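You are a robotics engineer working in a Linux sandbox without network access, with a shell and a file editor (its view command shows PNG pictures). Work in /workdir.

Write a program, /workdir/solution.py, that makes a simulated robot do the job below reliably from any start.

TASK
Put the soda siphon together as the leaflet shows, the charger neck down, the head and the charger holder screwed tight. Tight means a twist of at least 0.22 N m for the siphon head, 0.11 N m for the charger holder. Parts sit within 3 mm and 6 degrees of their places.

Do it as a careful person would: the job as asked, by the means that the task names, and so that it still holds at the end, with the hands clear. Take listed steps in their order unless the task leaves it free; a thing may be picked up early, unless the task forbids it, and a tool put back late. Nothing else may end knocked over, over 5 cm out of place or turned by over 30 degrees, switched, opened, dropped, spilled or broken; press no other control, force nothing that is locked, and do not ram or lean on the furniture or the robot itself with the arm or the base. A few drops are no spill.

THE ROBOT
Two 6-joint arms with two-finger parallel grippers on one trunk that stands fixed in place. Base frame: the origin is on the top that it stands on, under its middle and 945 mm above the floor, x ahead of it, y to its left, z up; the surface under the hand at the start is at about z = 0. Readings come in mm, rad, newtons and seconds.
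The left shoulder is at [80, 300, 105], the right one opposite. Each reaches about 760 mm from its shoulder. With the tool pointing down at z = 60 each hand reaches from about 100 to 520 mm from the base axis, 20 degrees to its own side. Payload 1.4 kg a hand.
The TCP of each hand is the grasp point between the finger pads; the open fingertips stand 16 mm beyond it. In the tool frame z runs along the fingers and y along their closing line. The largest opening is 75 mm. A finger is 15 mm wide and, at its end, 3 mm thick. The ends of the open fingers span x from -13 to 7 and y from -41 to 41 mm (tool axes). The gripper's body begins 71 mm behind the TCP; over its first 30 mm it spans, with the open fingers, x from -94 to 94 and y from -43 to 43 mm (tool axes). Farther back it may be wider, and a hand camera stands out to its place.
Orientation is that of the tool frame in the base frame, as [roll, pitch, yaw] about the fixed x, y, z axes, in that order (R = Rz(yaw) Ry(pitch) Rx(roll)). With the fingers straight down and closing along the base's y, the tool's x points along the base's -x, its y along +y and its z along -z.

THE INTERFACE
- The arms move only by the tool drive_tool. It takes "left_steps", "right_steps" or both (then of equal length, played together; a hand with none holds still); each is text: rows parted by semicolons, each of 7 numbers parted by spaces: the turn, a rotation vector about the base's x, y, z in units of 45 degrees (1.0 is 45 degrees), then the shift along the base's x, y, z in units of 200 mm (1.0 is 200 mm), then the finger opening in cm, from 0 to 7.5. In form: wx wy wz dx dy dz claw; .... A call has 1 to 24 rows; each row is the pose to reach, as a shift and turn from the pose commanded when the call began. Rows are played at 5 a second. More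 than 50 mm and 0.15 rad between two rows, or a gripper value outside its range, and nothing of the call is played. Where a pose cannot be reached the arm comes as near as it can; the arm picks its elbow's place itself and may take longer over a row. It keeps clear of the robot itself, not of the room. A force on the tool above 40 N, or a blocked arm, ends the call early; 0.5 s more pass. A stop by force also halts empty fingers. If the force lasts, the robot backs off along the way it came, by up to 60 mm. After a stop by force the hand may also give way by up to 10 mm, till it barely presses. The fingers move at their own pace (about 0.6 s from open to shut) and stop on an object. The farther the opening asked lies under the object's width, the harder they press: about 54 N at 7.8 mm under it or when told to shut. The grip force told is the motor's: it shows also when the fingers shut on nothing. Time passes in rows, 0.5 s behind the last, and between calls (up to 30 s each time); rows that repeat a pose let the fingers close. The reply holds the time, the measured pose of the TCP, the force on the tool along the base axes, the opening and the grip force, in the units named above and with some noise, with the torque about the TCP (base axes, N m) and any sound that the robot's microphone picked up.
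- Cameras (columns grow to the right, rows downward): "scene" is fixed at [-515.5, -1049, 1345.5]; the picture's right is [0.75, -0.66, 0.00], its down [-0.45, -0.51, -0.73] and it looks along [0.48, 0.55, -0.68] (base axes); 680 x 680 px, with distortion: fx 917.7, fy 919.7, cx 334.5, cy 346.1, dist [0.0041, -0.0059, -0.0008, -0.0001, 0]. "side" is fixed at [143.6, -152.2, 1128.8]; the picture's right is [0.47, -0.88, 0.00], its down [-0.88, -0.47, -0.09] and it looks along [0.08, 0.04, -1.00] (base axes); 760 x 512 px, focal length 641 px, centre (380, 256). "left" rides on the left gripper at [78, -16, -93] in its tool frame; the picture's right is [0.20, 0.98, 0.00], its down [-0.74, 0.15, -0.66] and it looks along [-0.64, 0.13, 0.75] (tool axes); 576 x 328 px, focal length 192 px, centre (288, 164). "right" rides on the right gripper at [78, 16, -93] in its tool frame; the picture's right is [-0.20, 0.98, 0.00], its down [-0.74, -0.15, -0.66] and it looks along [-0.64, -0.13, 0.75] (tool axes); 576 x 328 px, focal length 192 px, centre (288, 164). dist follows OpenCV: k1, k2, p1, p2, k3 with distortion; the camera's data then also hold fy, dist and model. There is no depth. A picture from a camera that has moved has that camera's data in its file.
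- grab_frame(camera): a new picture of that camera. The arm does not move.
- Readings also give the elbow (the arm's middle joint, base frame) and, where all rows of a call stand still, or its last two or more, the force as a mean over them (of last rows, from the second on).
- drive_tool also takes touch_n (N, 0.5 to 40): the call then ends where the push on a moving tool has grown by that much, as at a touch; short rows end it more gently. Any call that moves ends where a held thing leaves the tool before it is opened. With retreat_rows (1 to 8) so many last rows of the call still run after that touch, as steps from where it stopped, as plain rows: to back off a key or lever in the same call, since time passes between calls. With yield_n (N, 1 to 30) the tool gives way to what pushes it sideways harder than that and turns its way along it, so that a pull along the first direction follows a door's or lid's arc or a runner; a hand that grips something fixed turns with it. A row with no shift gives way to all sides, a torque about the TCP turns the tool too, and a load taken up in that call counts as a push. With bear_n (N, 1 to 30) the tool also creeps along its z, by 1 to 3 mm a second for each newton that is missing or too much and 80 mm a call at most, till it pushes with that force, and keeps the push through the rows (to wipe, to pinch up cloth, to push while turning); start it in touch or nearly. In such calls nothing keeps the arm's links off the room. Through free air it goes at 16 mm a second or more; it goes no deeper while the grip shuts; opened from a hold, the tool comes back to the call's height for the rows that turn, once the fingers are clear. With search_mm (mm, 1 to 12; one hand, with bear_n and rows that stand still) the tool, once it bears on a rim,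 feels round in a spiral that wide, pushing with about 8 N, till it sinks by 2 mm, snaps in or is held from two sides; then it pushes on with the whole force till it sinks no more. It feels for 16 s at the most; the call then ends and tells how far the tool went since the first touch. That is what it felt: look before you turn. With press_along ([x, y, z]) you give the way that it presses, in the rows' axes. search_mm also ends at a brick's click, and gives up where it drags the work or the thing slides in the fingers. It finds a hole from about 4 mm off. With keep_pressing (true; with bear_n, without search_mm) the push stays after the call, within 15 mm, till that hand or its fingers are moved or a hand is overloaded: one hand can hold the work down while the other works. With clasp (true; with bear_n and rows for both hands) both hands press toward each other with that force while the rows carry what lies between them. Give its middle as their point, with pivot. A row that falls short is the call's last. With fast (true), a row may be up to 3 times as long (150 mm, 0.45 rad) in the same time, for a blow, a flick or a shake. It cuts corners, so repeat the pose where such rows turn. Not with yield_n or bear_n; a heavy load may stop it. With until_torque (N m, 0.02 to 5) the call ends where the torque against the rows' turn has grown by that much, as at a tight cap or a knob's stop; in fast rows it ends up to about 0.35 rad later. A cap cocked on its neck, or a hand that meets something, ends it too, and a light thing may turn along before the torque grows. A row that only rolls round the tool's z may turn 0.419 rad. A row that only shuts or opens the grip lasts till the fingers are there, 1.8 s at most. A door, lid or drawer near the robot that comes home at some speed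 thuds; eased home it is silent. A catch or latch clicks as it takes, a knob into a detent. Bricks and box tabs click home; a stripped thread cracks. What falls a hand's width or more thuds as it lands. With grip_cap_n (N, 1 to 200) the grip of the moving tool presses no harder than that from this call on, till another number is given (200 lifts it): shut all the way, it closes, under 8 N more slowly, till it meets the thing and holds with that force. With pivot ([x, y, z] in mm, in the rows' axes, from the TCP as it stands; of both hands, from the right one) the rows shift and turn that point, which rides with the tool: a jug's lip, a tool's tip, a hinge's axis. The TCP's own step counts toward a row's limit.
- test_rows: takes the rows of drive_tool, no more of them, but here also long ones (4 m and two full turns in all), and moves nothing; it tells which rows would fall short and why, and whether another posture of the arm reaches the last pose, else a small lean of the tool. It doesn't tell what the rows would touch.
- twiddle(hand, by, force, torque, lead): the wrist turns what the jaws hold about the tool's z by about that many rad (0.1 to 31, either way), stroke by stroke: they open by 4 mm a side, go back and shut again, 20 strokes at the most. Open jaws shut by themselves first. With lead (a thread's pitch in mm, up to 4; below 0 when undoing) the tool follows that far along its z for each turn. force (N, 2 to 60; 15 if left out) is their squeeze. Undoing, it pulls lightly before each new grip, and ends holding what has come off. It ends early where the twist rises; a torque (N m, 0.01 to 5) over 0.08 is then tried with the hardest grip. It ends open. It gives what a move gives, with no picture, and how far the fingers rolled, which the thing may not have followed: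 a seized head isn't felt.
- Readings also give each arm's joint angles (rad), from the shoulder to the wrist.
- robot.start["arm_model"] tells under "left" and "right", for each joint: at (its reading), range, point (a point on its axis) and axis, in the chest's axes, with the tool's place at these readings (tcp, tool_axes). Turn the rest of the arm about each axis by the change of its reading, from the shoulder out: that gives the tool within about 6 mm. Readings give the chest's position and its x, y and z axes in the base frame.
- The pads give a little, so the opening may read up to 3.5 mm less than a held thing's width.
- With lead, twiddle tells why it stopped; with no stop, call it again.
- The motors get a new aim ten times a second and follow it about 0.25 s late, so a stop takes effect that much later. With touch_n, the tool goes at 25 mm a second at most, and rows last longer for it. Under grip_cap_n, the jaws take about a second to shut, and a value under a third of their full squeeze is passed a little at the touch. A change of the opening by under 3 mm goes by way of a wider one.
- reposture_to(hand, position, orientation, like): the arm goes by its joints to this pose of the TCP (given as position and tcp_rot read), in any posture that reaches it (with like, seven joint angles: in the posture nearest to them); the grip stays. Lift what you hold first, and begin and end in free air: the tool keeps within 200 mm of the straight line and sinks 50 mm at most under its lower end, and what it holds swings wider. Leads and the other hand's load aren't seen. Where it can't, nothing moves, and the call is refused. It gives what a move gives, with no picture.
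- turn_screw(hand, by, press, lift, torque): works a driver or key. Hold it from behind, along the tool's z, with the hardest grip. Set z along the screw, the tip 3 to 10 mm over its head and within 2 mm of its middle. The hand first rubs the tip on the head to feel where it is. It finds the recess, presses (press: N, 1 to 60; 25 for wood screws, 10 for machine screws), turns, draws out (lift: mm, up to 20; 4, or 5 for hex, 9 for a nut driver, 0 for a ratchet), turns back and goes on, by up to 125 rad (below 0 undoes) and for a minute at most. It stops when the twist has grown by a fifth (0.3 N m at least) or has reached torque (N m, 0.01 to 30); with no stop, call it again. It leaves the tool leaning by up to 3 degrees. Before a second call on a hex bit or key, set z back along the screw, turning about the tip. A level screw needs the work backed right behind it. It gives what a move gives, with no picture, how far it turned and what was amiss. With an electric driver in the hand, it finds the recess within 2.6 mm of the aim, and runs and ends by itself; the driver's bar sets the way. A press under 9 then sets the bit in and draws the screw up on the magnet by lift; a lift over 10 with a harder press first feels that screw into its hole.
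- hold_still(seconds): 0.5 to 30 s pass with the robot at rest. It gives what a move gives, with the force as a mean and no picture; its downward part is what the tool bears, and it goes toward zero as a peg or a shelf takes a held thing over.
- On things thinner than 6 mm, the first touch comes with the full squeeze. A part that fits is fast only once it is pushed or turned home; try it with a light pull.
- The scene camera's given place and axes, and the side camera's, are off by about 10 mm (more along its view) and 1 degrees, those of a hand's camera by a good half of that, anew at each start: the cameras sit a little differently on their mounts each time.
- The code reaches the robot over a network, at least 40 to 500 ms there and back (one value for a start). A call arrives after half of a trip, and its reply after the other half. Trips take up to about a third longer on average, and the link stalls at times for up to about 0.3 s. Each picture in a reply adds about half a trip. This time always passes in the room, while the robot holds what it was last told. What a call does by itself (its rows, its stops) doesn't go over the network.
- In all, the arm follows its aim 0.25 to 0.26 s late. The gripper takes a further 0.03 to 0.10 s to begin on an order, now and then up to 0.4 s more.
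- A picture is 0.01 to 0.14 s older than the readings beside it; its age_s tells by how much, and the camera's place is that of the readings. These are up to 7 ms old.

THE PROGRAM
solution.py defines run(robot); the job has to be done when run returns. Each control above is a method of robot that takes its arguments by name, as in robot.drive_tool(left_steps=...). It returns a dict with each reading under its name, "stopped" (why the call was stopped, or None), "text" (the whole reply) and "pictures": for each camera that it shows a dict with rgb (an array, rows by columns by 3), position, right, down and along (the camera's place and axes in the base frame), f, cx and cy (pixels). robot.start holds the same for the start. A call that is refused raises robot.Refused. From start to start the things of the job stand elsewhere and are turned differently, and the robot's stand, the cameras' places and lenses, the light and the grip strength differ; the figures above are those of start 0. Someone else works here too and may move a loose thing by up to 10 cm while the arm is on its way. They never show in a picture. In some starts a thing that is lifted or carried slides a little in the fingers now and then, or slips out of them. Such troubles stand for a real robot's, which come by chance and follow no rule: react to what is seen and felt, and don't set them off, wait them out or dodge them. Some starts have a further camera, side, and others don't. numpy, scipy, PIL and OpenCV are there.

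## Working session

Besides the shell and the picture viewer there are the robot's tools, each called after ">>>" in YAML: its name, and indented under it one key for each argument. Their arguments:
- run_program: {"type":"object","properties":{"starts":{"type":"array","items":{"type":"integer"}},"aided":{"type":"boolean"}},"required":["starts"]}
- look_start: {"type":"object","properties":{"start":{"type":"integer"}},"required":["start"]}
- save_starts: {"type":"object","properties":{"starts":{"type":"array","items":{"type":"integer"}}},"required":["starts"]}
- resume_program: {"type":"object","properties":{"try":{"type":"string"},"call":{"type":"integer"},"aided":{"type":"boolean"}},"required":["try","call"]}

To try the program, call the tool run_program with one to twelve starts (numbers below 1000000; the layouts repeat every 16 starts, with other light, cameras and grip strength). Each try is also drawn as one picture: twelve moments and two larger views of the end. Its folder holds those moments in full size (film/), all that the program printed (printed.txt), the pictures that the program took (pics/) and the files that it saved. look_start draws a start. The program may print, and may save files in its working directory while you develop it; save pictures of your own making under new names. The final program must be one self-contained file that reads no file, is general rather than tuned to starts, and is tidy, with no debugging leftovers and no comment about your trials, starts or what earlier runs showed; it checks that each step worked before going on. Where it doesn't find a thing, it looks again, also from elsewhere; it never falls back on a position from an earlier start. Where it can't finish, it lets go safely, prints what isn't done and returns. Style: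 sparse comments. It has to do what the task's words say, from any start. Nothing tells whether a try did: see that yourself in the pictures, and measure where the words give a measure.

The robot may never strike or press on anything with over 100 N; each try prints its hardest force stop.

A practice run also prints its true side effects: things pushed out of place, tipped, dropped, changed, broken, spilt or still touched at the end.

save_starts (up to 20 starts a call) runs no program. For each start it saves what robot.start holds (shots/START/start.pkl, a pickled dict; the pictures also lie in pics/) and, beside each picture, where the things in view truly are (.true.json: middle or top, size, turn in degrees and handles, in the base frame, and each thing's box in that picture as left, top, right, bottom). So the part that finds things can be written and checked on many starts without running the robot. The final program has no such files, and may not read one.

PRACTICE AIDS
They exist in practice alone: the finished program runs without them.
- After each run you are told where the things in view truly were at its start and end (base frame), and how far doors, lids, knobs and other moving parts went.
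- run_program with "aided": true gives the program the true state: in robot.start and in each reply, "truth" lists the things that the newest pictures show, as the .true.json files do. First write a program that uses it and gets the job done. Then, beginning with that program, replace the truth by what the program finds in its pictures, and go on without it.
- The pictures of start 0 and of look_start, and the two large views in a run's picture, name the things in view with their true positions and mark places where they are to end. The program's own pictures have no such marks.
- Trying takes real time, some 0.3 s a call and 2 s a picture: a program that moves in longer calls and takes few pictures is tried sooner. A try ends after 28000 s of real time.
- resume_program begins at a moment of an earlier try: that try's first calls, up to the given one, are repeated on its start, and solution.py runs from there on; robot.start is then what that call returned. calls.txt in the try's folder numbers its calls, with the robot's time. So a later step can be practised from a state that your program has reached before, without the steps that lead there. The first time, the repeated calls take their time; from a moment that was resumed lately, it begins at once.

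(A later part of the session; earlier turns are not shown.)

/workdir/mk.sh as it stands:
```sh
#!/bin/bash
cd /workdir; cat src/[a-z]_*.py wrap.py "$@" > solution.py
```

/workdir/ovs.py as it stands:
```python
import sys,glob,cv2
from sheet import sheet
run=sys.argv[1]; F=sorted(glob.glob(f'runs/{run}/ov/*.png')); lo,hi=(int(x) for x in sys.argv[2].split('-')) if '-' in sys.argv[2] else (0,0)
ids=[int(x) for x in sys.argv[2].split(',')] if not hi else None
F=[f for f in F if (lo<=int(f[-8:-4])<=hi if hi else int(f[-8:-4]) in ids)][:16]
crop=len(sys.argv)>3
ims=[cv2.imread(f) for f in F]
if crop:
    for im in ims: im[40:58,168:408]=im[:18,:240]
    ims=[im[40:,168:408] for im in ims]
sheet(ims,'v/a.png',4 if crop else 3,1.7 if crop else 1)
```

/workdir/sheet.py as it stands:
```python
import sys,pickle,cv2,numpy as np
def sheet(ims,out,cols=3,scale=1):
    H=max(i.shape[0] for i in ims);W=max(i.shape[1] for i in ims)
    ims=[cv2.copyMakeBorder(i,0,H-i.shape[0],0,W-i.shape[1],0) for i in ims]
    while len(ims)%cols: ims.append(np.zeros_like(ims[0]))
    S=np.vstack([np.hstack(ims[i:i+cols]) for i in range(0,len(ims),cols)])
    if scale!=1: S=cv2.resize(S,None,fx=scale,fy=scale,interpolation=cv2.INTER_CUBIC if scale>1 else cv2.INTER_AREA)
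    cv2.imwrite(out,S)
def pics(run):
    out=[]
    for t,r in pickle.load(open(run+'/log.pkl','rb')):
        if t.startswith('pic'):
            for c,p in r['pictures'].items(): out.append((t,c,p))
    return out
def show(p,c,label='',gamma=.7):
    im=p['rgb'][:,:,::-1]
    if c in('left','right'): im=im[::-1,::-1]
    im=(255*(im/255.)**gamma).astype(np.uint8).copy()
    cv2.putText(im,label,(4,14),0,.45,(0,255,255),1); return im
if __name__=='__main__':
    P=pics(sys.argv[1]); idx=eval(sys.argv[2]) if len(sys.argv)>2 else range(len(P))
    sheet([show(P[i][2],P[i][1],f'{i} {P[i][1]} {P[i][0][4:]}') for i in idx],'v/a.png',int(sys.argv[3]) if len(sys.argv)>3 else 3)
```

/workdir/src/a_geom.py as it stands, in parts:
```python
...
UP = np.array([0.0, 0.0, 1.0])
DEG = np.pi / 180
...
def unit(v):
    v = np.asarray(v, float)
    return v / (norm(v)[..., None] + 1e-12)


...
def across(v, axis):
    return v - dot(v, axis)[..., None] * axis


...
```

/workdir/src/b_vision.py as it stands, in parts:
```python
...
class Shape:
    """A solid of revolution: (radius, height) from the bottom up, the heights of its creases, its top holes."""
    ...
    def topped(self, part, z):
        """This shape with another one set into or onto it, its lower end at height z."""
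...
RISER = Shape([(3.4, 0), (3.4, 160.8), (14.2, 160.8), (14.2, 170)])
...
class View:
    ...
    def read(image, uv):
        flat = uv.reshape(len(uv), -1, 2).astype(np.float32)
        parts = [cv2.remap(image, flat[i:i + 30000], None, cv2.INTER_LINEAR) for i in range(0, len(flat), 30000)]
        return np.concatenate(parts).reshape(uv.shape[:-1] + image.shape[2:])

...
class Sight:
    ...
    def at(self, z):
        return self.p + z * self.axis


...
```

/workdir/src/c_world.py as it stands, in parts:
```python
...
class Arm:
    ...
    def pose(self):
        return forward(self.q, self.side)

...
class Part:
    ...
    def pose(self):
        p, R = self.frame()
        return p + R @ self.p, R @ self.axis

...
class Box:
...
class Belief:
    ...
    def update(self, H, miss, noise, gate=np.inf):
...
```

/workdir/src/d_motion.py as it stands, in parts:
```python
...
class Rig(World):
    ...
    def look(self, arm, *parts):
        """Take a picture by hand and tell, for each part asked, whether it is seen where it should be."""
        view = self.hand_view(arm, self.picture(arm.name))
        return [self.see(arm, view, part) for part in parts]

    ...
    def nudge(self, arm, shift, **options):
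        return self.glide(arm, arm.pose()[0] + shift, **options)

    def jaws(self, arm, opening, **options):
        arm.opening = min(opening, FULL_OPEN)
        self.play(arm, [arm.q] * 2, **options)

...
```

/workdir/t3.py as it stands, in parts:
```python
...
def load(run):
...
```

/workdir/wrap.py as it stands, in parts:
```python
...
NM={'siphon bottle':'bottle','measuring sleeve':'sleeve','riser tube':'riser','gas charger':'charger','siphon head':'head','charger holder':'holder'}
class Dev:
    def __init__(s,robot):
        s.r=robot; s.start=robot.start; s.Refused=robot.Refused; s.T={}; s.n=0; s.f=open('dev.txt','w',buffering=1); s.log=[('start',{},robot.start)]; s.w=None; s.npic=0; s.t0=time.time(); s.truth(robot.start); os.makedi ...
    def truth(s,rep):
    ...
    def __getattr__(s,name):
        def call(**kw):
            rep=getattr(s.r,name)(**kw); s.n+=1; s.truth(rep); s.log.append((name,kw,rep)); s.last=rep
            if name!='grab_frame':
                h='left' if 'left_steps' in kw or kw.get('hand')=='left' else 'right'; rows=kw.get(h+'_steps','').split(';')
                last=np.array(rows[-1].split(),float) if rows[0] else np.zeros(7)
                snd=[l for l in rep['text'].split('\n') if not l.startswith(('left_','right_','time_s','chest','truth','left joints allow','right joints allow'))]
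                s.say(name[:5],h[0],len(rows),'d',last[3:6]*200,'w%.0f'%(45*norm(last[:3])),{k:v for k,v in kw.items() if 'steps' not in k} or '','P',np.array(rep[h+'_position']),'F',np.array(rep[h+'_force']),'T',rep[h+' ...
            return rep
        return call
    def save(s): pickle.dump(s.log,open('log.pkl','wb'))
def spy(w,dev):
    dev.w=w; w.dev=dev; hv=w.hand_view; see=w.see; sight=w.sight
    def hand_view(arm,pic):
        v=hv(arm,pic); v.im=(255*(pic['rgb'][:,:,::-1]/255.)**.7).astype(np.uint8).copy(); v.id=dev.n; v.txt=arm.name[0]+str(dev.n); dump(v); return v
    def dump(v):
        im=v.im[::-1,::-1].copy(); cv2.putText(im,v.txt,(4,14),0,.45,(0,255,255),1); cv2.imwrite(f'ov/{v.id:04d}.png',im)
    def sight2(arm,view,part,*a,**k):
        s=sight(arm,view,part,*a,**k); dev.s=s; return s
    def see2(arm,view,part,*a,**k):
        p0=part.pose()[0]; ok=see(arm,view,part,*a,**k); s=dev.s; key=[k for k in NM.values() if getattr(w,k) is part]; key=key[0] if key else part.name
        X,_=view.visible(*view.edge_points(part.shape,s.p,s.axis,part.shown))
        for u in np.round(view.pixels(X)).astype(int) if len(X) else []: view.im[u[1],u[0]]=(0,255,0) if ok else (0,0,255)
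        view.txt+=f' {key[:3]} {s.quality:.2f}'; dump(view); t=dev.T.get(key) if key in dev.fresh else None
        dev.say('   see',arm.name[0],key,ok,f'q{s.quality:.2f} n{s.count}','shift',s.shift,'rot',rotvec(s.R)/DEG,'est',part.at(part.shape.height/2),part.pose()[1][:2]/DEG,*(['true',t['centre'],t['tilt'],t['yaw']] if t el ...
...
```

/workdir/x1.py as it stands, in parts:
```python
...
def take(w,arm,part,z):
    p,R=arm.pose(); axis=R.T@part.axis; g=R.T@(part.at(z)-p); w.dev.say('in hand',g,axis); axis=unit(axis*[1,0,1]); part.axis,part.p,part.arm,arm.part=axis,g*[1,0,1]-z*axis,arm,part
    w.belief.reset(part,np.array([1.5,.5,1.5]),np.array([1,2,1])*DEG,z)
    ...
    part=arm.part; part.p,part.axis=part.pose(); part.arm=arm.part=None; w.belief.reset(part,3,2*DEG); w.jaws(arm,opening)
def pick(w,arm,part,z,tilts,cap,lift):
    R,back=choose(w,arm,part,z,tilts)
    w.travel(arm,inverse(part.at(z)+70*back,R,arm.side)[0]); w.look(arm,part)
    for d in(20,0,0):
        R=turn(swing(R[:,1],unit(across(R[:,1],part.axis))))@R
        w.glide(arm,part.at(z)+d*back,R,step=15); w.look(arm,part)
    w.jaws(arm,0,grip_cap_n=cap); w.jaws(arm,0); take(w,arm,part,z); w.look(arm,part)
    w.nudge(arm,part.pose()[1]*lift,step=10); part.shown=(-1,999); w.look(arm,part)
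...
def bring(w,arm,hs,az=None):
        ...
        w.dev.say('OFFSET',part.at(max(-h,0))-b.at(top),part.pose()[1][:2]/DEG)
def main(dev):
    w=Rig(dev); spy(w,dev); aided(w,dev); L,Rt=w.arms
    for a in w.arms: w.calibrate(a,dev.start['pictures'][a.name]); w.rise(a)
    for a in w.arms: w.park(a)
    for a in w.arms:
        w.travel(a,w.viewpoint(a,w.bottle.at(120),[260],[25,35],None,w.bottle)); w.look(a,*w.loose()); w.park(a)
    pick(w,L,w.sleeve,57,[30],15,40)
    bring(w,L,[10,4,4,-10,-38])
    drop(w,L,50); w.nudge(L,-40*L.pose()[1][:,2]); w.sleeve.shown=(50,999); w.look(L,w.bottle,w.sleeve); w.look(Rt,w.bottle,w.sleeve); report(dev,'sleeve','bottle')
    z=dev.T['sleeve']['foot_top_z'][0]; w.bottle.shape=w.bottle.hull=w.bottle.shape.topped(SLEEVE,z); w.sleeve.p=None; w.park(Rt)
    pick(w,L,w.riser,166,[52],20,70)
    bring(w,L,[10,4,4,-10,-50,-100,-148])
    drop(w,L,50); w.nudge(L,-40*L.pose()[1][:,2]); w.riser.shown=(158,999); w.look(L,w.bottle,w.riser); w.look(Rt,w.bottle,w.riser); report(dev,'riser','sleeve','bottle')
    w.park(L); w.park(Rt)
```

```bash
cd /workdir && cat > lg.sh <<'EOF'
#!/bin/bash
# lg.sh RUN from to [grep]
awk -v a=$2 -v b=$3 '{n=substr($1,2)+0; if ($1 !~ /^\[/ || (n>=a && n<=b)) print}' /workdir/runs/$1*/dev.txt | grep -E "${4:-.}" | sed -E 's/ +/ /g; s/\[ /[/g; s/ \]/]/g; s/\.0([],])/\1/g; s/ [0-9]+s\]/]/' | cut -c1-${W:-190}
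EOF
chmod +x lg.sh; ./lg.sh 007 12 93 "see . (sleeve|riser)|OFFSET|TRUE|hand|grip_cap"; python3 ovs.py 007_start25 21,23,29,30,35,36,38,39,41,42,45,46,73,74,85,90 c
```

```text
[12] see l sleeve True q0.68 n117 shift [5.2 1.5 0.5] rot [-0.7 0.4 -0.] est [141.9 110.2 29.6] [-0.1 0.1] true [143, 109, 30] 0 -176.0
[14] see l sleeve True q0.62 n160 shift [1.1 -1. 0.4] rot [-0.3 0.7 -0.] est [142. 110.2 29.6] [0.1 0.2] true [143, 109, 30] 0 -176.0
[16] see l sleeve True q0.63 n183 shift [-0.1 -0.5 0.] rot [-0.3 0.3 -0.] est [142.1 110.2 29.6] [0.1 0.2] true [143, 109, 30] 0 -176.0
[18] see l sleeve True q0.62 n183 shift [0.7 0.1 -0.3] rot [0.1 0.2 -0.] est [142.1 110.2 29.6] [0.1 0.2] true [143, 109, 30] 0 -176.0
[19] drive l 2 d [0. 0. 0.] w0 {'grip_cap_n': 15} P [146.2 113.3 53.9] F [-0.4 0.9 1.] T [-0.01, -0.01, -0.02] g 30.3 14.2 
[20] in hand [-0.6 0.1 -0.9] [-0.5 -0. -0.9]
[21] see l sleeve True q0.61 n140 shift [-1.1 0.8 1.3] rot [-0.9 0. 0.] est [141.7 110.1 30.3] [0.3 1.] true [143, 109, 30] 0 -176.0
[23] see l sleeve True q0.71 n137 shift [-0.4 0.4 0.2] rot [0.9 0.2 -0.] est [142. 110.6 65.4] [0.6 0.3] true [143, 109, 64] 1 -176.0
[25] see l sleeve True q0.69 n138 shift [0.6 -0.3 -0.7] rot [0.8 0.7 -0.] est [317.9 20.5 241.2] [-0.1 0.1] true [319, 20, 241] 1 177.0
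[27] see r sleeve True q0.73 n102 shift [0. -1. -1.2] rot [1.1 0.2 0.] est [320.1 20.8 242.] [-0.3 -0.2] true [319, 20, 241] 1 177.0
[29] see l sleeve True q0.70 n136 shift [0.1 -0.2 -0.5] rot [0.6 0. -0.] est [317.4 22.6 216.6] [0.1 -0.7] true [317, 23, 215] 1 177.0
[30] see r sleeve True q0.74 n100 shift [0.1 -0.4 -0.8] rot [-0.2 0.3 0.] est [318. 23.1 215.3] [0.3 -0.9] true [317, 23, 215] 1 177.0
[30] OFFSET [0.2 2.2 5.7] [0.3 -0.9]
[32] see l sleeve True q0.70 n136 shift [0.1 -0.1 -0.3] rot [0.5 0. -0.] est [318.8 21.3 213.1] [0.3 -0.1] true [318, 22, 213] 1 177.0
[33] see r sleeve True q0.75 n98 shift [-0.9 -0.7 0.2] rot [-0.8 0.6 0.] est [319.3 21.9 213.6] [0.3 -0.1] true [318, 22, 213] 1 177.0
[33] OFFSET [1.5 0.7 4.] [0.3 -0.1]
[35] see l sleeve True q0.70 n136 shift [0.1 -0.1 -0.3] rot [0.4 -0. -0.] est [318.4 22. 213.7] [0. 0.2] true [318, 22, 213] 0 177.0
[36] see r sleeve True q0.73 n100 shift [0.1 -0.2 -0.] rot [-0.4 0.3 -0.] est [318.7 22. 213.4] [0. 0.1] true [318, 22, 213] 0 177.0
[36] OFFSET [1.1 0.7 3.8] [0. 0.1]
[38] see l sleeve True q0.70 n110 shift [-0.4 0.2 0.] rot [0.6 0.4 -0.] est [317.2 21. 199.7] [0. 0.3] true [317, 21, 200] 0 177.0
[39] see r sleeve True q0.67 n82 shift [-0.8 -1. -0.8] rot [0.1 -0.1 0.] est [317.7 21.4 199.3] [-0. 0.3] true [317, 21, 200] 0 177.0
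[39] OFFSET [0.1 0.2 -0.3] [-0. 0.3]
[41] see l sleeve True q0.65 n78 shift [0.1 0.2 -0.1] rot [-0.4 0.4 0.] est [317.5 21.3 172.] [-0.1 -0.2] true [317, 21, 172] 1 178.0
[42] see r sleeve True q0.64 n41 shift [-1.2 -0.8 0.] rot [-0. -1. -0.] est [317.3 21.4 171.9] [-0.2 -0.3] true [317, 21, 172] 1 178.0
[42] OFFSET [-0.4 0.3 0.3] [-0.2 -0.3]
[45] see l sleeve True q0.62 n92 shift [1.4 -0.7 -12.9] rot [-0.9 0.1 -0.] est [316.3 22.1 161.2] [-0.1 0.5] true [317, 21, 160] 0 177.0
[46] see r sleeve True q0.78 n55 shift [1.4 -1.3 -1.9] rot [0.8 -0.6 0.] est [317.8 21. 159.6] [-0.3 0.2] true [317, 21, 160] 0 177.0
[47] TRUE ('sleeve', [317, 21, 160], [130, 189], 0, 177.0) ('bottle', [317, 21, 90], [0, 180], 0, 40.0)
[50] see l riser True q0.92 n83 shift [-0.1 0.3 -1.1] rot [-0.5 -0.5 0.] est [339.1 183.2 90.6] [-0.1 0.2] true [339, 183, 91] 0 -119.0
[52] see l riser True q0.81 n137 shift [-1.2 -1. -0.1] rot [-0.3 -0.7 0.] est [339.1 183.1 90.6] [-0.2 0.3] true [339, 183, 91] 0 -119.0
[54] see l riser True q0.77 n161 shift [-3.7 -0.5 -0.7] rot [-0.2 -1. 0.] est [339. 183.1 90.6] [-0.4 0.3] true [339, 183, 91] 0 -119.0
[56] see l riser True q0.78 n166 shift [-0.5 0.2 0.6] rot [0.1 -0.2 0.] est [338.9 183.1 90.6] [-0.4 0.3] true [339, 183, 91] 0 -119.0
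[57] drive l 2 d [0. 0. 0.] w0 {'grip_cap_n': 20} P [335.3 184.5 164.9] F [1.3 -0.1 0.4] T [-0.02, -0.05, -0.02] g 27.2 15.9 
[58] in hand [-1.1 0.5 -1.2] [-0.8 -0. -0.6]
[59] see l riser True q0.88 n138 shift [0.8 -0.5 1.1] rot [-0.8 -4.1 0.] est [342.9 181. 91.3] [-3.4 1.3] true [338, 183, 91] 0 -119.0
[61] see l riser True q0.83 n123 shift [-2.5 0.7 0.4] rot [-0.2 -1.2 0.] est [337.1 182.2 157.8] [-3.7 1.4] true [334, 183, 159] 1 -119.0
[63] see l riser True q0.88 n125 shift [1.2 -1.2 0.6] rot [-0.5 -0.8 -0.] est [315.9 21.3 298.2] [-0.2 -0.1] true [314, 20, 301] 4 -145.0
[65] see r riser True q0.86 n42 shift [-4.6 0.8 1.3] rot [2.3 2.9 0.] est [312.5 24.3 300.6] [1.1 -0.9] true [314, 20, 301] 4 -145.0
[67] see l riser True q0.87 n124 shift [1.5 -1.5 -0.4] rot [-0.2 -0.3 0.] est [318.5 18.6 285.1] [0.4 -0.2] true [320, 16, 284] 3 -145.0
[68] see r riser True q0.79 n58 shift [-2.1 -0.3 -4.9] rot [1.1 1.3 -0.] est [317.8 18.5 280.5] [1.3 -1.1] true [320, 16, 284] 3 -145.0
[68] OFFSET [-1.3 -1.4 6.3] [1.3 -1.1]
[70] see l riser True q0.87 n124 shift [1. -1. -0.2] rot [-0.4 -0.5 0.] est [316.7 21.6 277.8] [0. 0.2] true [317, 19, 282] 1 -145.0
[71] see r riser True q0.83 n56 shift [-1.5 -1. 4.4] rot [0.4 0.3 -0.] est [315.9 21.9 281.6] [-0.1 0.4] true [317, 19, 282] 1 -145.0
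[71] OFFSET [-1. -0.3 7.4] [-0.1 0.4]
[73] see l riser True q0.87 n123 shift [0.9 -1. -0.3] rot [-0.4 -0.6 -0.] est [316.5 21.7 279.7] [-0.3 0.2] true [318, 19, 280] 1 -145.0
[74] see r riser True q0.80 n58 shift [-0.3 -0.8 2.] rot [0.4 0.3 0.] est [316.6 21.5 281.] [-0.3 0.3] true [318, 19, 280] 1 -145.0
[74] OFFSET [0.1 -0.5 6.8] [-0.3 0.3]
[76] see l riser True q0.87 n126 shift [0.8 -0.8 -0.2] rot [-0.4 -0.4 0.] est [317.3 20.9 262.7] [0.2 -0.1] true [318, 19, 262] 2 -145.0
[77] see r riser True q0.82 n60 shift [-2. -1.6 0.] rot [0.8 0.9 -0.] est [316.6 20.5 259.8] [0.8 -0.5] true [318, 19, 262] 2 -145.0
[77] OFFSET [-1.3 -0.4 -4.4] [0.8 -0.5]
[79] see l riser True q0.87 n137 shift [1.1 -1.2 -0.4] rot [-0.2 -0.1 -0.] est [316.6 19.8 224.5] [-0.2 0.3] true [318, 20, 225] 1 -146.0
[80] see r riser True q0.81 n60 shift [-1.6 -1.1 0.] rot [0.3 0.2 -0.] est [316. 19.9 223.2] [0. 0.1] true [318, 21, 226] 1 -146.0
[80] OFFSET [-0.9 -1.8 -1.] [0. 0.1]
[82] see l riser True q0.88 n98 shift [1.5 -1.6 -0.4] rot [-0.1 -0.1 0.] est [317.3 20.2 175.1] [-0.1 0.2] true [318, 21, 176] 1 -146.0
[83] see r riser True q0.75 n62 shift [1.8 -0.2 -0.9] rot [0.4 -0.1 0.] est [318.4 21.1 176.2] [-0.5 -0.2] true [318, 21, 176] 1 -146.0
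[83] OFFSET [1.3 -0.6 2.1] [-0.5 -0.2]
[85] see l riser True q0.84 n41 shift [-0.7 0.5 -0.1] rot [0.1 -0. 0.] est [317.5 21.3 126.6] [-0. 0.1] true [318, 23, 127] 1 -146.0
[86] see r riser True q0.54 n24 shift [1.1 -1.3 0.5] rot [0.7 -0.4 0.] est [318.6 22.2 126.5] [-0.2 -0.2] true [318, 22, 127] 1 -146.0
[86] OFFSET [1.3 0.3 0.4] [-0.2 -0.2]
[89] see l riser True q0.88 n51 shift [-0.8 -0.7 -13.2] rot [-1.2 -0.9 -0.] est [317. 22.5 114.3] [-0.9 0.5] true [317, 21, 114] 0 -145.0
[90] see r riser True q0.75 n40 shift [0.8 -3. -0.3] rot [1. -1.4 0.] est [318.8 21.2 113.8] [-1.1 0.1] true [317, 21, 114] 0 -145.0
[91] TRUE ('riser', [317, 21, 114], [29, 199], 0, -145.0) ('sleeve', [317, 21, 160], [130, 189], 0, 173.0) ('bottle', [317, 21, 90], [0, 180], 0, 40.0)
```

View /workdir/v/a.png

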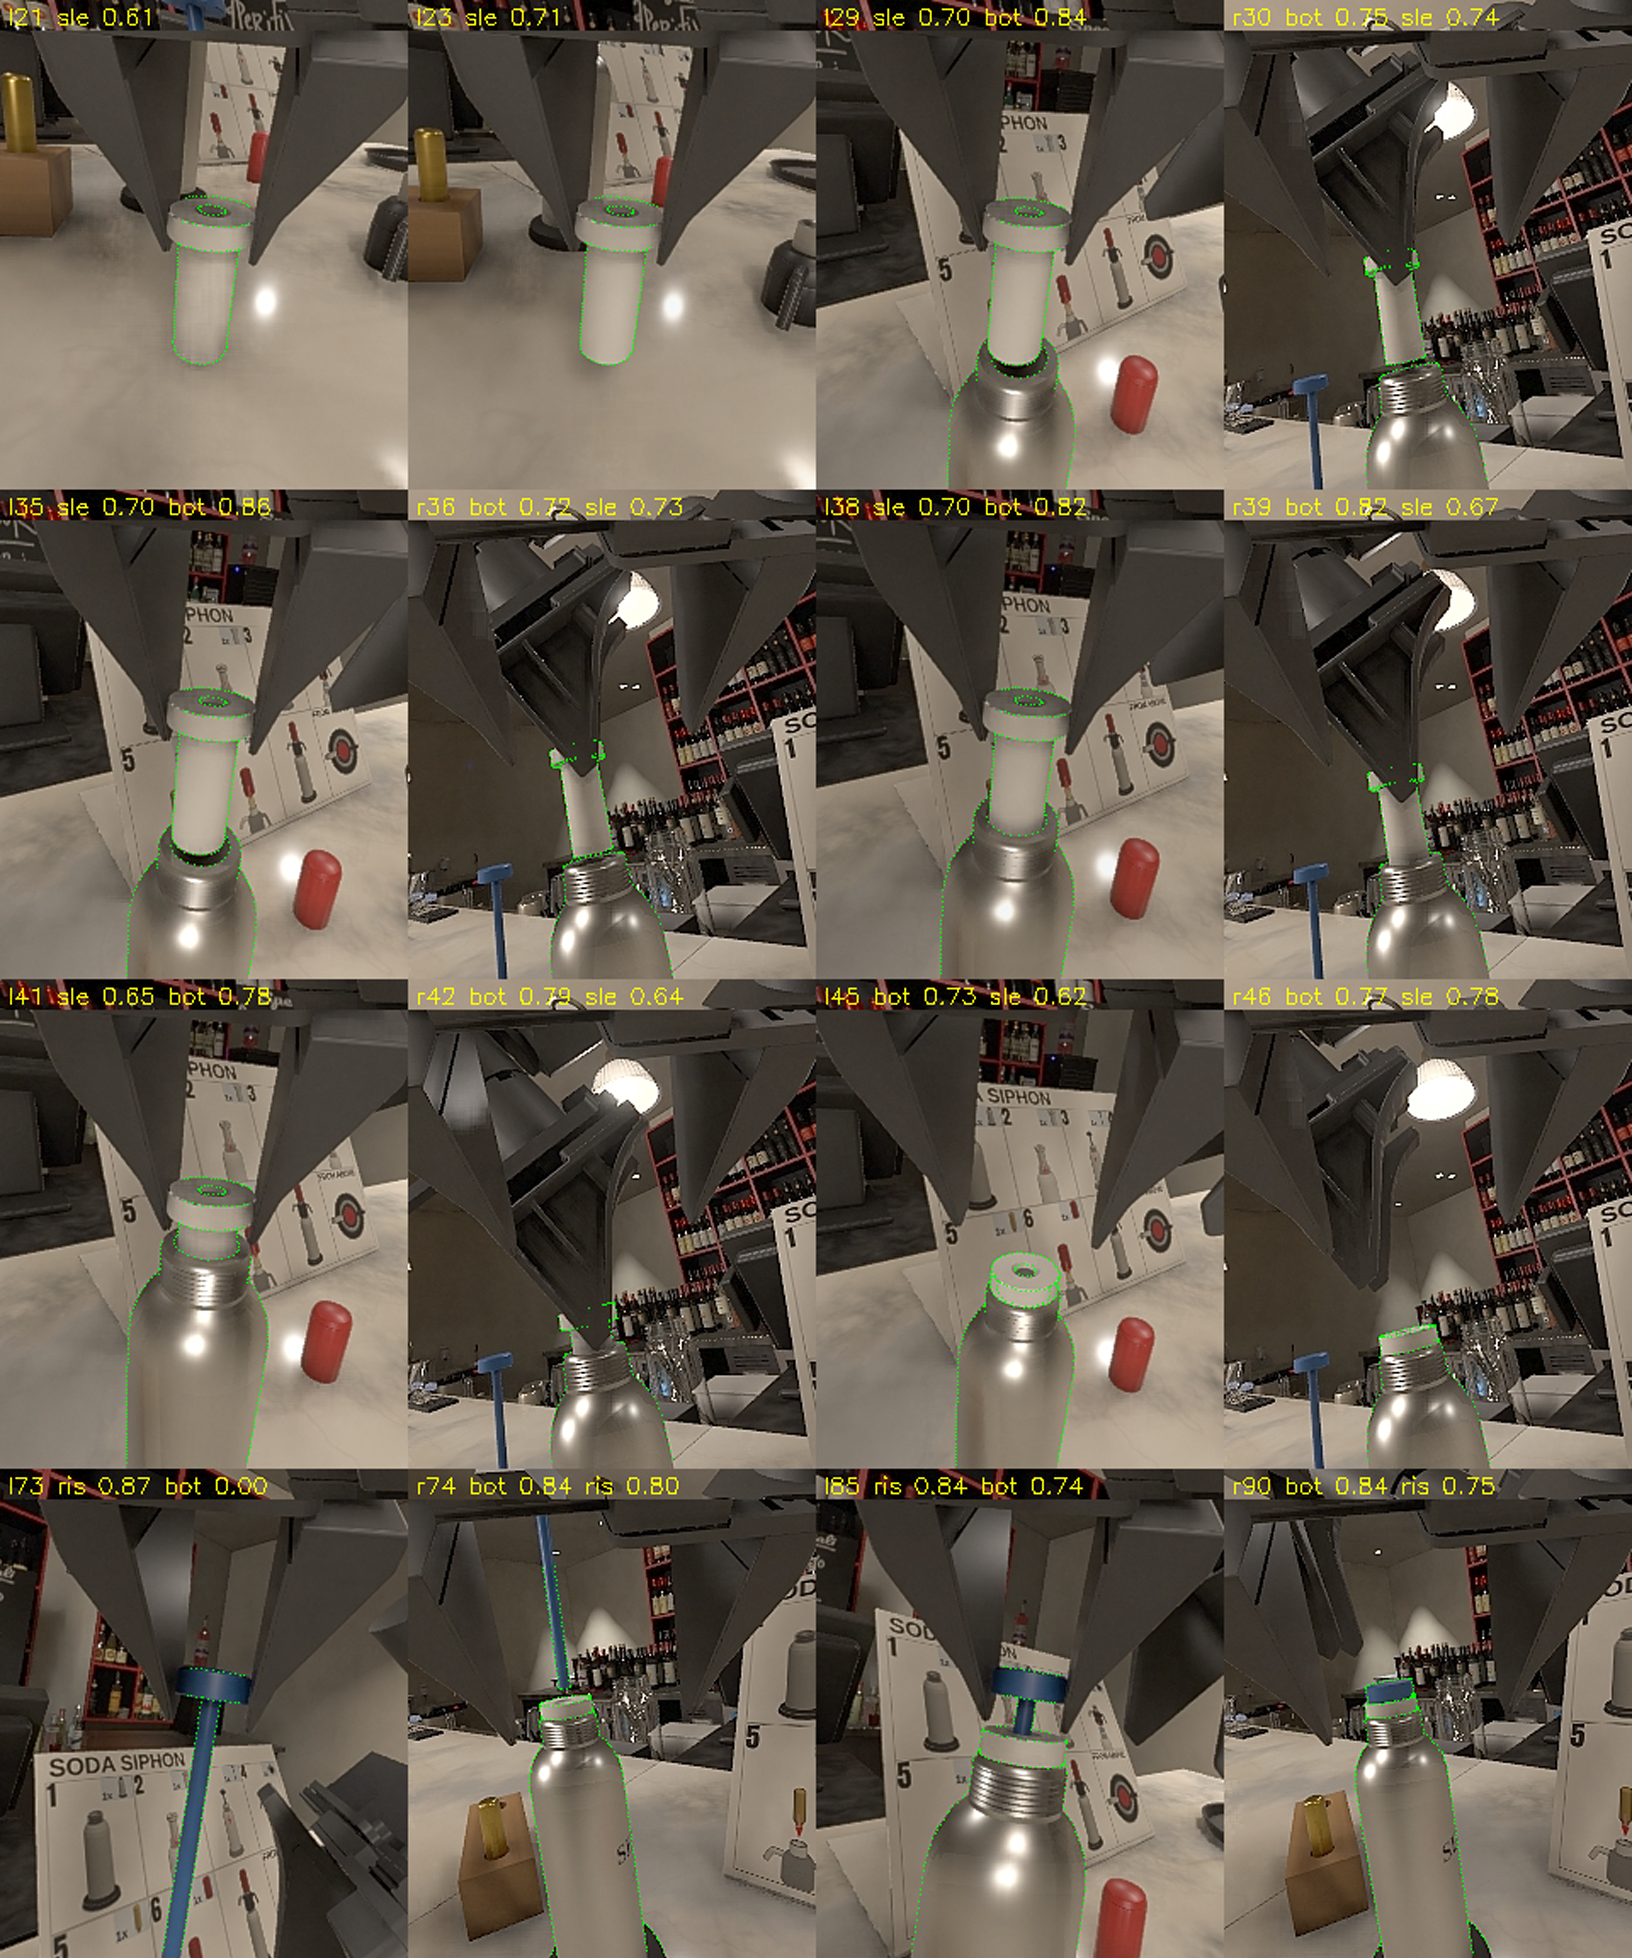

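```bash
cd /workdir && python3 - <<'EOF'
s=open('wrap.py').read()
s=s.replace("            rep=getattr(s.r,name)(**kw); s.n+=1;","            if s.w is not None: s.snaps[s.n]=pickle.dumps(plain(s.w))\n            rep=getattr(s.r,name)(**kw); s.n+=1;")
s=s.replace("s.npic=0;","s.snaps={};")
s=s.replace("    def save(s): pickle.dump(s.log,open('log.pkl','wb'))","""    def save(s):
        if s.w is not None: s.snaps[s.n]=pickle.dumps(plain(s.w))
        pickle.dump(s.log,open('log.pkl','wb')); pickle.dump(s.snaps,open('snaps.pkl','wb'))
def plain(w):
    def sh(x): return (x.profile,x.creases,x.holes)
    key={id(getattr(w,k)):k for k in NM.values()}
    return dict(P=w.belief.P,boxes={k:(b.middle,b.R,b.half) for k,b in w.boxes.items()},
        arms=[{k:(key.get(id(v)) if k=='part' else v) for k,v in a.__dict__.items()} for a in w.arms],
        parts=[{k:(sh(v) if isinstance(v,Shape) else (v and v.name) if k=='arm' else v) for k,v in p.__dict__.items()} for p in w.parts])
def restore(w,run,n):
    d=pickle.loads(pickle.load(open(f'/workdir/runs/{run}/snaps.pkl','rb'))[n]); w.belief.P=d['P']; w.boxes={k:Box(*b) for k,b in d['boxes'].items()}
    for a,x in zip(w.arms,d['arms']): a.__dict__.update(x); a.part=getattr(w,a.part) if a.part else None
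    for p,x in zip(w.parts,d['parts']): p.__dict__.update(x); p.arm=getattr(w,p.arm) if p.arm else None; p.shape=Shape(*p.shape); p.hull=Shape(*p.hull)
    w.dev.n=n""")
open('wrap.py','w').write(s)
s=open('x1.py').read()
a=s.index('def main'); open('x0.py','w').write(s[:a].replace("def pick(w,arm,part,z,tilts,cap,lift):","def pick(w,arm,part,z,tilts,cap,lift,short=0):\n    if arm.opening<70: w.jaws(arm,75)").replace("part.at(z)+d*back,R,step=15)","part.at(z)+d*back-short*unit(across(R[:,2],UP)),R,step=15)"))
open('x2.py','w').write(s[a:].replace("z=dev.T['sleeve']['foot_top_z'][0];","z=130.3;")+'''    w.bottle.shape=w.bottle.hull=w.bottle.shape.topped(RISER,29); w.riser.p=None
    pick(w,Rt,w.head,66.5,[42],40,40,3)
    bring(w,Rt,[10,4,4,-6,-12],az=90*DEG)
    for i in range(7):
        w.nudge(Rt,-2.5*UP); w.look(Rt,w.head)
''')
EOF
./mk.sh x0.py x2.py; OMP_NUM_THREADS=1 timeout 300 python3 fake.py 9; grep -E "over|grasp" v/fk/dev.txt
```

```text
44.00980091094971
[10 5s] grasp -48.0 29.999999999999996 26.74906411403289 0.526363942506813
[23 8s] over -45.0 0.23818065714332248
[49 16s] grasp -24.0 52.0 55.36916867449655 0.7360885923726168
[62 19s] over -45.0 0.2880286289150227
[94 33s] grasp 64.0 42.0 25.923940059147974 0.4700927183931327
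[107 35s] over 90.0 0.16261696769624812
```

>>> run_program:
  starts: [25]
  aided: true

```text
start 25: the program ran to its end; ended at 186 s after 140 calls; force stops 0; side effects: none; picture: runs/008_start25/film.png
truly, at the start (base frame, mm): siphon bottle middle [317.0, 21.0, 90.0], turned 40.0 degrees; measuring sleeve middle [143.0, 109.0, 30.0], turned -176.0 degrees; riser tube middle [339.0, 183.0, 91.0], turned -119.0 degrees; gas charger middle [314.0, 140.0, 68.0], turned -119.0 degrees; siphon head middle [132.0, -58.0, 32.0], turned 104.0 degrees; charger holder middle [349.0, -144.0, 33.0], turned 3.0 degrees; parts block middle [339.0, 183.0, 26.0], turned -119.0 degrees; leaflet middle [541.0, -218.0, 133.0], turned -89.0 degrees; round tray middle [270.0, -650.0, 12.0], turned -90.0 degrees; napkin caddy middle [725.0, 415.0, -59.0], turned -90.0 degrees
truly, at the end (base frame, mm): siphon bottle middle [317.0, 21.0, 90.0], turned 40.0 degrees; measuring sleeve middle [318.0, 22.0, 160.0], turned -169.0 degrees; riser tube middle [318.0, 22.0, 114.0], turned -143.0 degrees; gas charger middle [314.0, 140.0, 68.0], turned -119.0 degrees; siphon head middle [128.0, -55.0, 32.0], turned 115.0 degrees; charger holder middle [349.0, -144.0, 33.0], turned 3.0 degrees; parts block middle [339.0, 183.0, 26.0], turned -119.0 degrees; leaflet middle [541.0, -218.0, 133.0], turned -89.0 degrees
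```

```bash
cd /workdir && ./lg.sh 008 94 110; python3 ovs.py 008_start25 94-106 c
```

```text
[94] drive r 11 d [1. -292.3 98.7] w51 P [284.8 -329. 298.1] F [0.5 0.7 0.8] T [0.01, -0.03, -0.04] g 75.0 0.1 
[94] grasp 64.0 42.0 25.82782595672868 0.471675871726732
[95] drive r 14 d [-169.8 244.5 -168.2] w65 P [113.5 -85.8 133.3] F [-0.4 0.5 1.5] T [-0.05, 0.03, 0.02] g 75.0 0.0 
[96] see r head True q0.62 n162 shift [-3.4 3.4 2.5] rot [2.5 -1.4 -0.] est [132.2 -57.2 31.9] [-0. -0.] true [132, -58, 32] 0 104.0
[97] drive r 4 d [8.2 23.1 -44.6] w1 P [120.1 -62. 87.8] F [-2. -0.6 1.4] T [-0.07, 0, -0.03] g 75.0 0.1 
[98] see r head True q0.60 n192 shift [1.9 3.9 -1.6] rot [0.5 -1.7 -0.] est [131.9 -56.6 31.8] [-0.2 0.] true [132, -58, 32] 0 104.0
[99] drive r 2 d [6. 8.8 -18.6] w1 P [126.2 -54.1 70.1] F [-0.8 0.1 0.7] T [0.01, 0.02, 0.02] g 75.0 0.0 
[100] see r head True q0.54 n214 shift [1. 2.3 1.1] rot [-0.9 0. -0.] est [131.8 -56.3 31.8] [-0.2 0.1] true [132, -58, 32] 0 104.0
[101] drive r 1 d [0.2 1.7 0.3] w0 P [126.4 -53.1 67.5] F [0.8 -1. -1.2] T [-0.04, 0, -0.01] g 75.0 0.0 
[102] see r head True q0.54 n213 shift [-1.1 0.9 -0.3] rot [-0.8 0.1 -0.] est [131.7 -56.2 31.8] [-0.2 0.1] true [132, -58, 32] 0 104.0
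[103] drive r 2 d [0. 0. 0.] w0 {'grip_cap_n': 40} P [126. -50.5 68.8] F [0.7 1. -0.4] T [0.02, 0.01, 0.04] g 23.6 32.7 
[104] drive r 2 d [0. 0. 0.] w0 P [126. -50.5 68.8] F [0.7 0.1 -0.3] T [-0.03, 0.05, 0] g 23.6 33.0 
[104] in hand [-2.1 -0.2 -0.] [-0.7 -0. -0.7]
[105] see r head True q0.62 n127 shift [-1.2 -2.1 2.6] rot [-2.6 1.4 -0.] est [130.8 -57.5 33.9] [0.8 2.3] true [133, -58, 32] 1 105.0
[106] drive r 4 d [0.5 1.4 40.] w0 P [127.3 -51.4 106.] F [0.1 0.4 0.1] T [-0.01, -0.02, -0.03] g 0.0 41.3 stopped in row 4 (right hand): the held thing left the tool; the commanded pose is 
[107] see r head False q0.33 n148 shift [-3.5 6.4 0.] rot [0. 1.4 -0.1] est [132. -57.7 71.5] [0.9 2.7] true [128, -55, 32] 0 115.0
[107] over 90.0 0.25867174083281474
[108] drive r 13 d [186.6 78.5 186.7] w26 P [314.8 26.6 293.1] F [1.6 -0.6 -0.3] T [0.03, 0.03, 0.03] g 0.0 42.0 
[109] see r head False q0.22 n152 shift [2.7 0.5 1.4] rot [0.4 1.1 0.] est [316.8 24.4 257.] [-0.7 -0.9] true [128, -55, 32] 0 115.0
[109] see r bottle True q0.72 n51 shift [2.2 -1.2 -1.7] rot [1.2 1. 0.] est [316.7 21.2 100.] [-0.1 0.] true [317, 21, 90] 0 40.0
[110] drive l 9 d [-69. -271.3 -91.8] w9 P [212.1 59.7 204.9] F [0.6 2.5 -2.] T [-0.02, 0.07, -0.07] g 50.2 0.1 
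```

View /workdir/v/a.png

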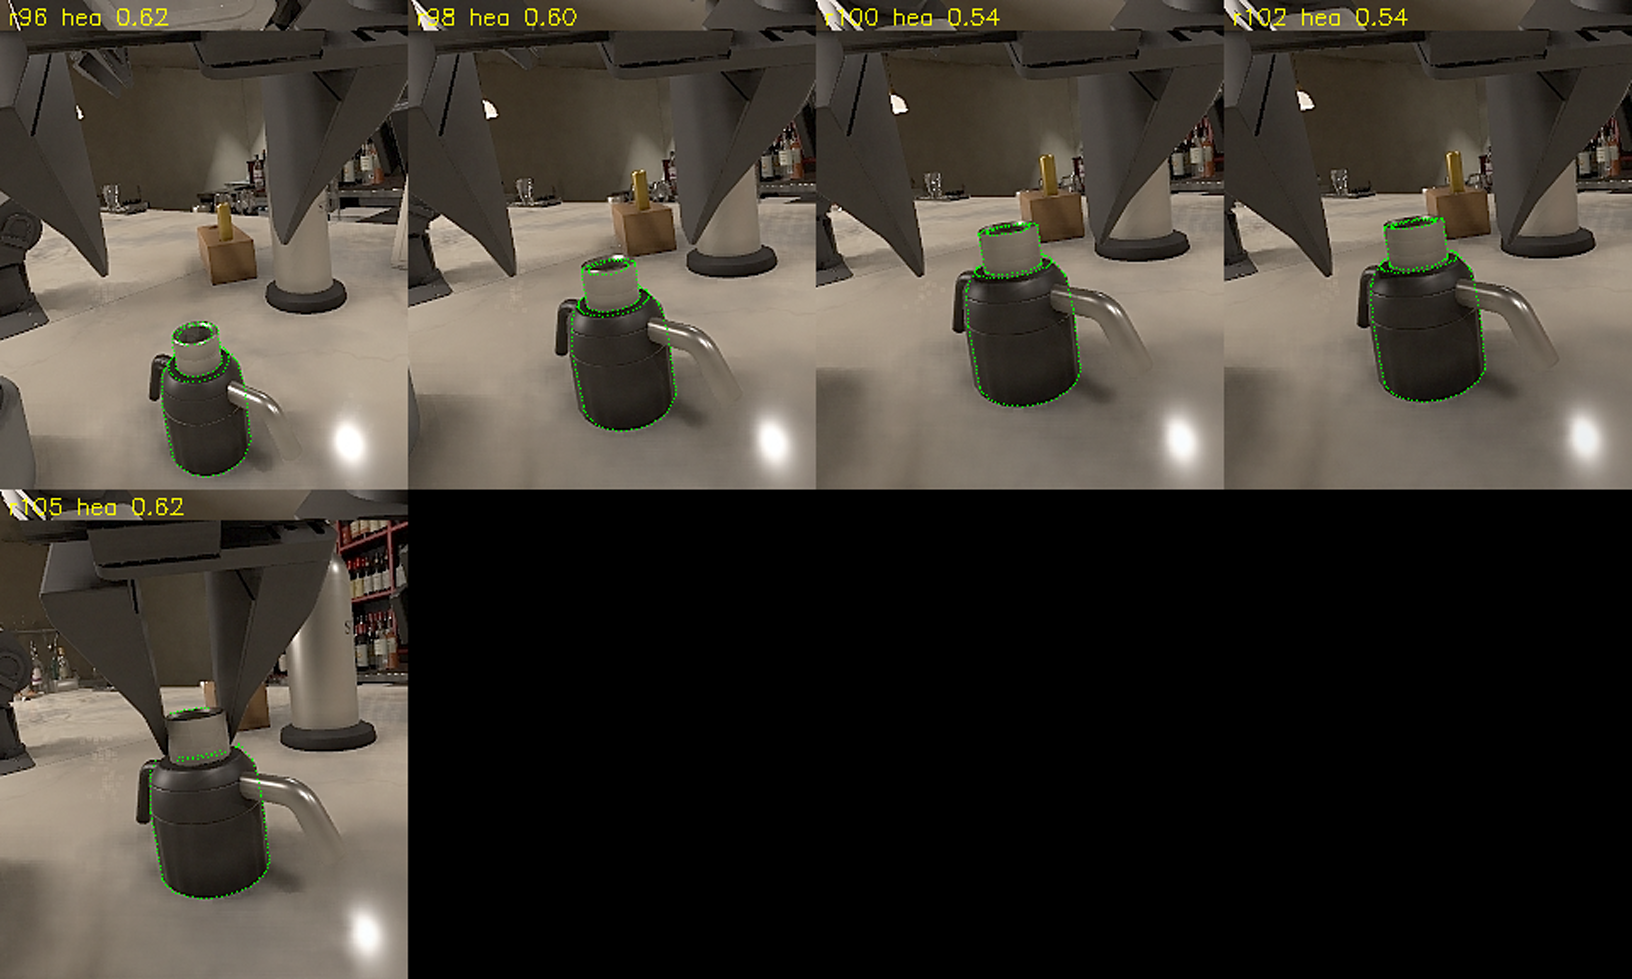

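```bash
cd /workdir && python3 -c "
import pickle
L=pickle.load(open('runs/008_start25/log.pkl','rb'))
print(L[106][2]['text'][:700]); print(L[106][2]['stopped']); print([k for k in L[106][2]])
"; sed -n 100,108p runs/008_start25/calls.txt | cut -c1-200
cat > x3.py <<'EOF'
def main(dev):
    w=Rig(dev); spy(w,dev); restore(w,'008_start25',102); L,Rt=w.arms
    R=Rt.pose()[1]; w.nudge(Rt,3*unit(across(R[:,2],UP))); w.look(Rt,w.head)
    w.jaws(Rt,0,grip_cap_n=40); w.jaws(Rt,0); take(w,Rt,w.head,66.5); w.look(Rt,w.head)
    for i in range(4): w.nudge(Rt,8*UP); w.look(Rt,w.head)
    bring(w,Rt,[10,4,4,-6,-12],az=90*DEG)
    for i in range(9):
        w.nudge(Rt,-2.5*UP); w.look(Rt,w.head)
EOF
./mk.sh x0.py x3.py
```

```text
time_s: 151.1
left_position: [280.5, 328.1, 298.9]
left_tcp_rot: [-3.084, 0.784, -3.089]
left_force: [0.4, -0.2, -0.2]
left_ft_torque: [0.01, 0.06, -0.01]
left_gripper_width: 50.2
left_gripper_force: 0.0
left_joint angles: [-0.243, -0.494, 0.0, 1.6, 1.271, 1.379, -0.138]
left_elbow: [-41.5, 274.5, 338.2]
right_position: [127.3, -51.4, 106.0]
right_tcp_rot: [3.131, 0.751, -2.002]
right_force: [0.1, 0.4, 0.1]
right_ft_torque: [-0.01, -0.02, -0.03]
right_gripper_width: 0.0
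right_gripper_force: 41.3
right_joint angles: [1.372, -0.576, 0.0, 2.443, 0.538, 1.717, 0.171]
right_elbow: [36.7, -423.5, 325.4]
right joints allow a turn about the tool's z of: [1.92, -2.443]
chest position: [0.1, -0.1, 105
stopped in row 4 (right hand): the held thing left the tool; the commanded pose is now the measured one
['stopped', 'text', 'time_s', 'left_position', 'left_tcp_rot', 'left_force', 'left_ft_torque', 'left_gripper_width', 'left_gripper_force', 'left_joint angles', 'left_elbow', 'right_position', 'right_tcp_rot', 'right_force', 'right_ft_torque', 'right_gripper_width', 'right_gripper_force', 'right_joint angles', 'right_elbow', "right joints allow a turn about the tool's z of", 'chest position', 'chest axes', 'stopped in row 4 (right hand)', 'truth', 'pictures']
100 141.8 s grab_frame
101 143.1 s drive_tool
102 143.3 s grab_frame
103 146.7 s drive_tool
104 147.8 s drive_tool
105 148.1 s grab_frame
106 151.1 s drive_tool
107 151.3 s grab_frame
108 155.8 s drive_tool
```

>>> resume_program:
  try: "008_start25"
  call: 102
  aided: true

```text
start 25: the program ran to its end; ended at 189 s after 50 calls; force stops 0; side effects: none; picture: runs/009_start25/film.png
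truly, at the start (base frame, mm): siphon bottle middle [317.0, 21.0, 90.0], turned 40.0 degrees; measuring sleeve middle [143.0, 109.0, 30.0], turned -176.0 degrees; riser tube middle [339.0, 183.0, 91.0], turned -119.0 degrees; gas charger middle [314.0, 140.0, 68.0], turned -119.0 degrees; siphon head middle [132.0, -58.0, 32.0], turned 104.0 degrees; charger holder middle [349.0, -144.0, 33.0], turned 3.0 degrees; parts block middle [339.0, 183.0, 26.0], turned -119.0 degrees; leaflet middle [541.0, -218.0, 133.0], turned -89.0 degrees; round tray middle [270.0, -650.0, 12.0], turned -90.0 degrees; napkin caddy middle [725.0, 415.0, -59.0], turned -90.0 degrees
truly, at the end (base frame, mm): siphon bottle middle [317.0, 21.0, 90.0], turned 40.0 degrees; measuring sleeve middle [318.0, 22.0, 160.0], turned -169.0 degrees; riser tube middle [318.0, 22.0, 114.0], turned -143.0 degrees; gas charger middle [314.0, 140.0, 68.0], turned -119.0 degrees; siphon head middle [138.0, -58.0, 32.0], turned 107.0 degrees; charger holder middle [349.0, -144.0, 33.0], turned 3.0 degrees; parts block middle [339.0, 183.0, 26.0], turned -119.0 degrees; leaflet middle [541.0, -218.0, 133.0], turned -89.0 degrees
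```

```bash
cd /workdir && ./lg.sh 009 94 116; python3 ovs.py 009_start25 104-115 c
```

```text
[103] drive r 1 d [1.4 2.7 0.] w0 P [127. -49. 69.4] F [-0.6 -0.8 2.2] T [-0.05, 0.09, 0] g 23.4 54.2 
[104] see r head True q0.59 n177 shift [-0.2 0.3 0.3] rot [-0.6 -0. -0.] est [131.6 -56.1 31.7] [-0.2 0.1] true [133, -58, 32] 1 108.0
[105] drive r 2 d [0. 0. 0.] w0 {'grip_cap_n': 40} P [127.7 -48.7 69.4] F [-0.3 -0.2 1.3] T [-0.03, 0.06, 0.01] g 23.4 33.6 
[106] drive r 2 d [0. 0. 0.] w0 P [127.7 -48.7 69.4] F [-0.4 -1. 0.7] T [0.01, 0.04, 0] g 23.4 32.9 
[106] in hand [-0.7 0.7 -1.2] [-0.7 0. -0.7]
[107] see r head True q0.57 n183 shift [-0.5 -0.7 -0.] rot [3.6 -1.1 0.] est [132.2 -56.1 31.3] [-0.9 -2.5] true [133, -58, 32] 1 108.0
[108] drive r 1 d [-0. -0. 8.] w0 P [126.8 -52.6 69.9] F [0.1 0.8 -1.9] T [0.03, 0.01, 0.04] g 23.4 33.8 
[109] see r head True q0.55 n182 shift [-0.5 -1. 0.5] rot [0.8 -0.2 0.] est [130.7 -60.7 32.6] [-0.7 -1.6] true [132, -63, 33] 2 108.0
[110] drive r 1 d [-0. -0. 8.] w0 P [127. -52.8 78.7] F [0.3 -1.3 -2.4] T [0.01, 0.04, -0.02] g 23.4 33.0 
[111] see r head True q0.57 n177 shift [-0.5 -2.2 1.7] rot [-0.2 1.5 0.] est [131.4 -61.4 42.1] [-0.3 -1.4] true [132, -63, 42] 2 108.0
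[112] drive r 1 d [-0. -0. 8.] w0 P [127.9 -50.4 90.4] F [1.1 0.2 -0.4] T [0.03, 0.01, 0.02] g 0.1 29.8 stopped in row 1 (right hand): the held thing left the tool; the commanded pose is now
[113] see r head False q0.30 n172 shift [1.8 -1.1 -2.7] rot [0.4 -0.1 0.] est [132.4 -57.8 54.2] [-0.8 -2.1] true [138, -58, 32] 0 107.0
[114] drive r 1 d [-0. -0. 8.] w0 P [128.1 -50.7 90.7] F [-0.6 -1. 0.2] T [-0.01, -0.03, 0.01] g 0.1 29.6 stopped in row 1 (right hand): the held thing left the tool; the commanded pose is n
[115] see r head False q0.30 n174 shift [1.2 -2.1 -2.4] rot [0. -0.4 -0.] est [132.2 -58.5 53.8] [-0.6 -2.] true [138, -58, 32] 0 107.0
[115] over 90.0 0.09596064354522316
[116] drive r 14 d [185.5 82.3 203.7] w26 P [313.2 31.9 294.8] F [1. 1. 1.1] T [-0.02, -0.01, -0.09] g 0.1 30.0 
```

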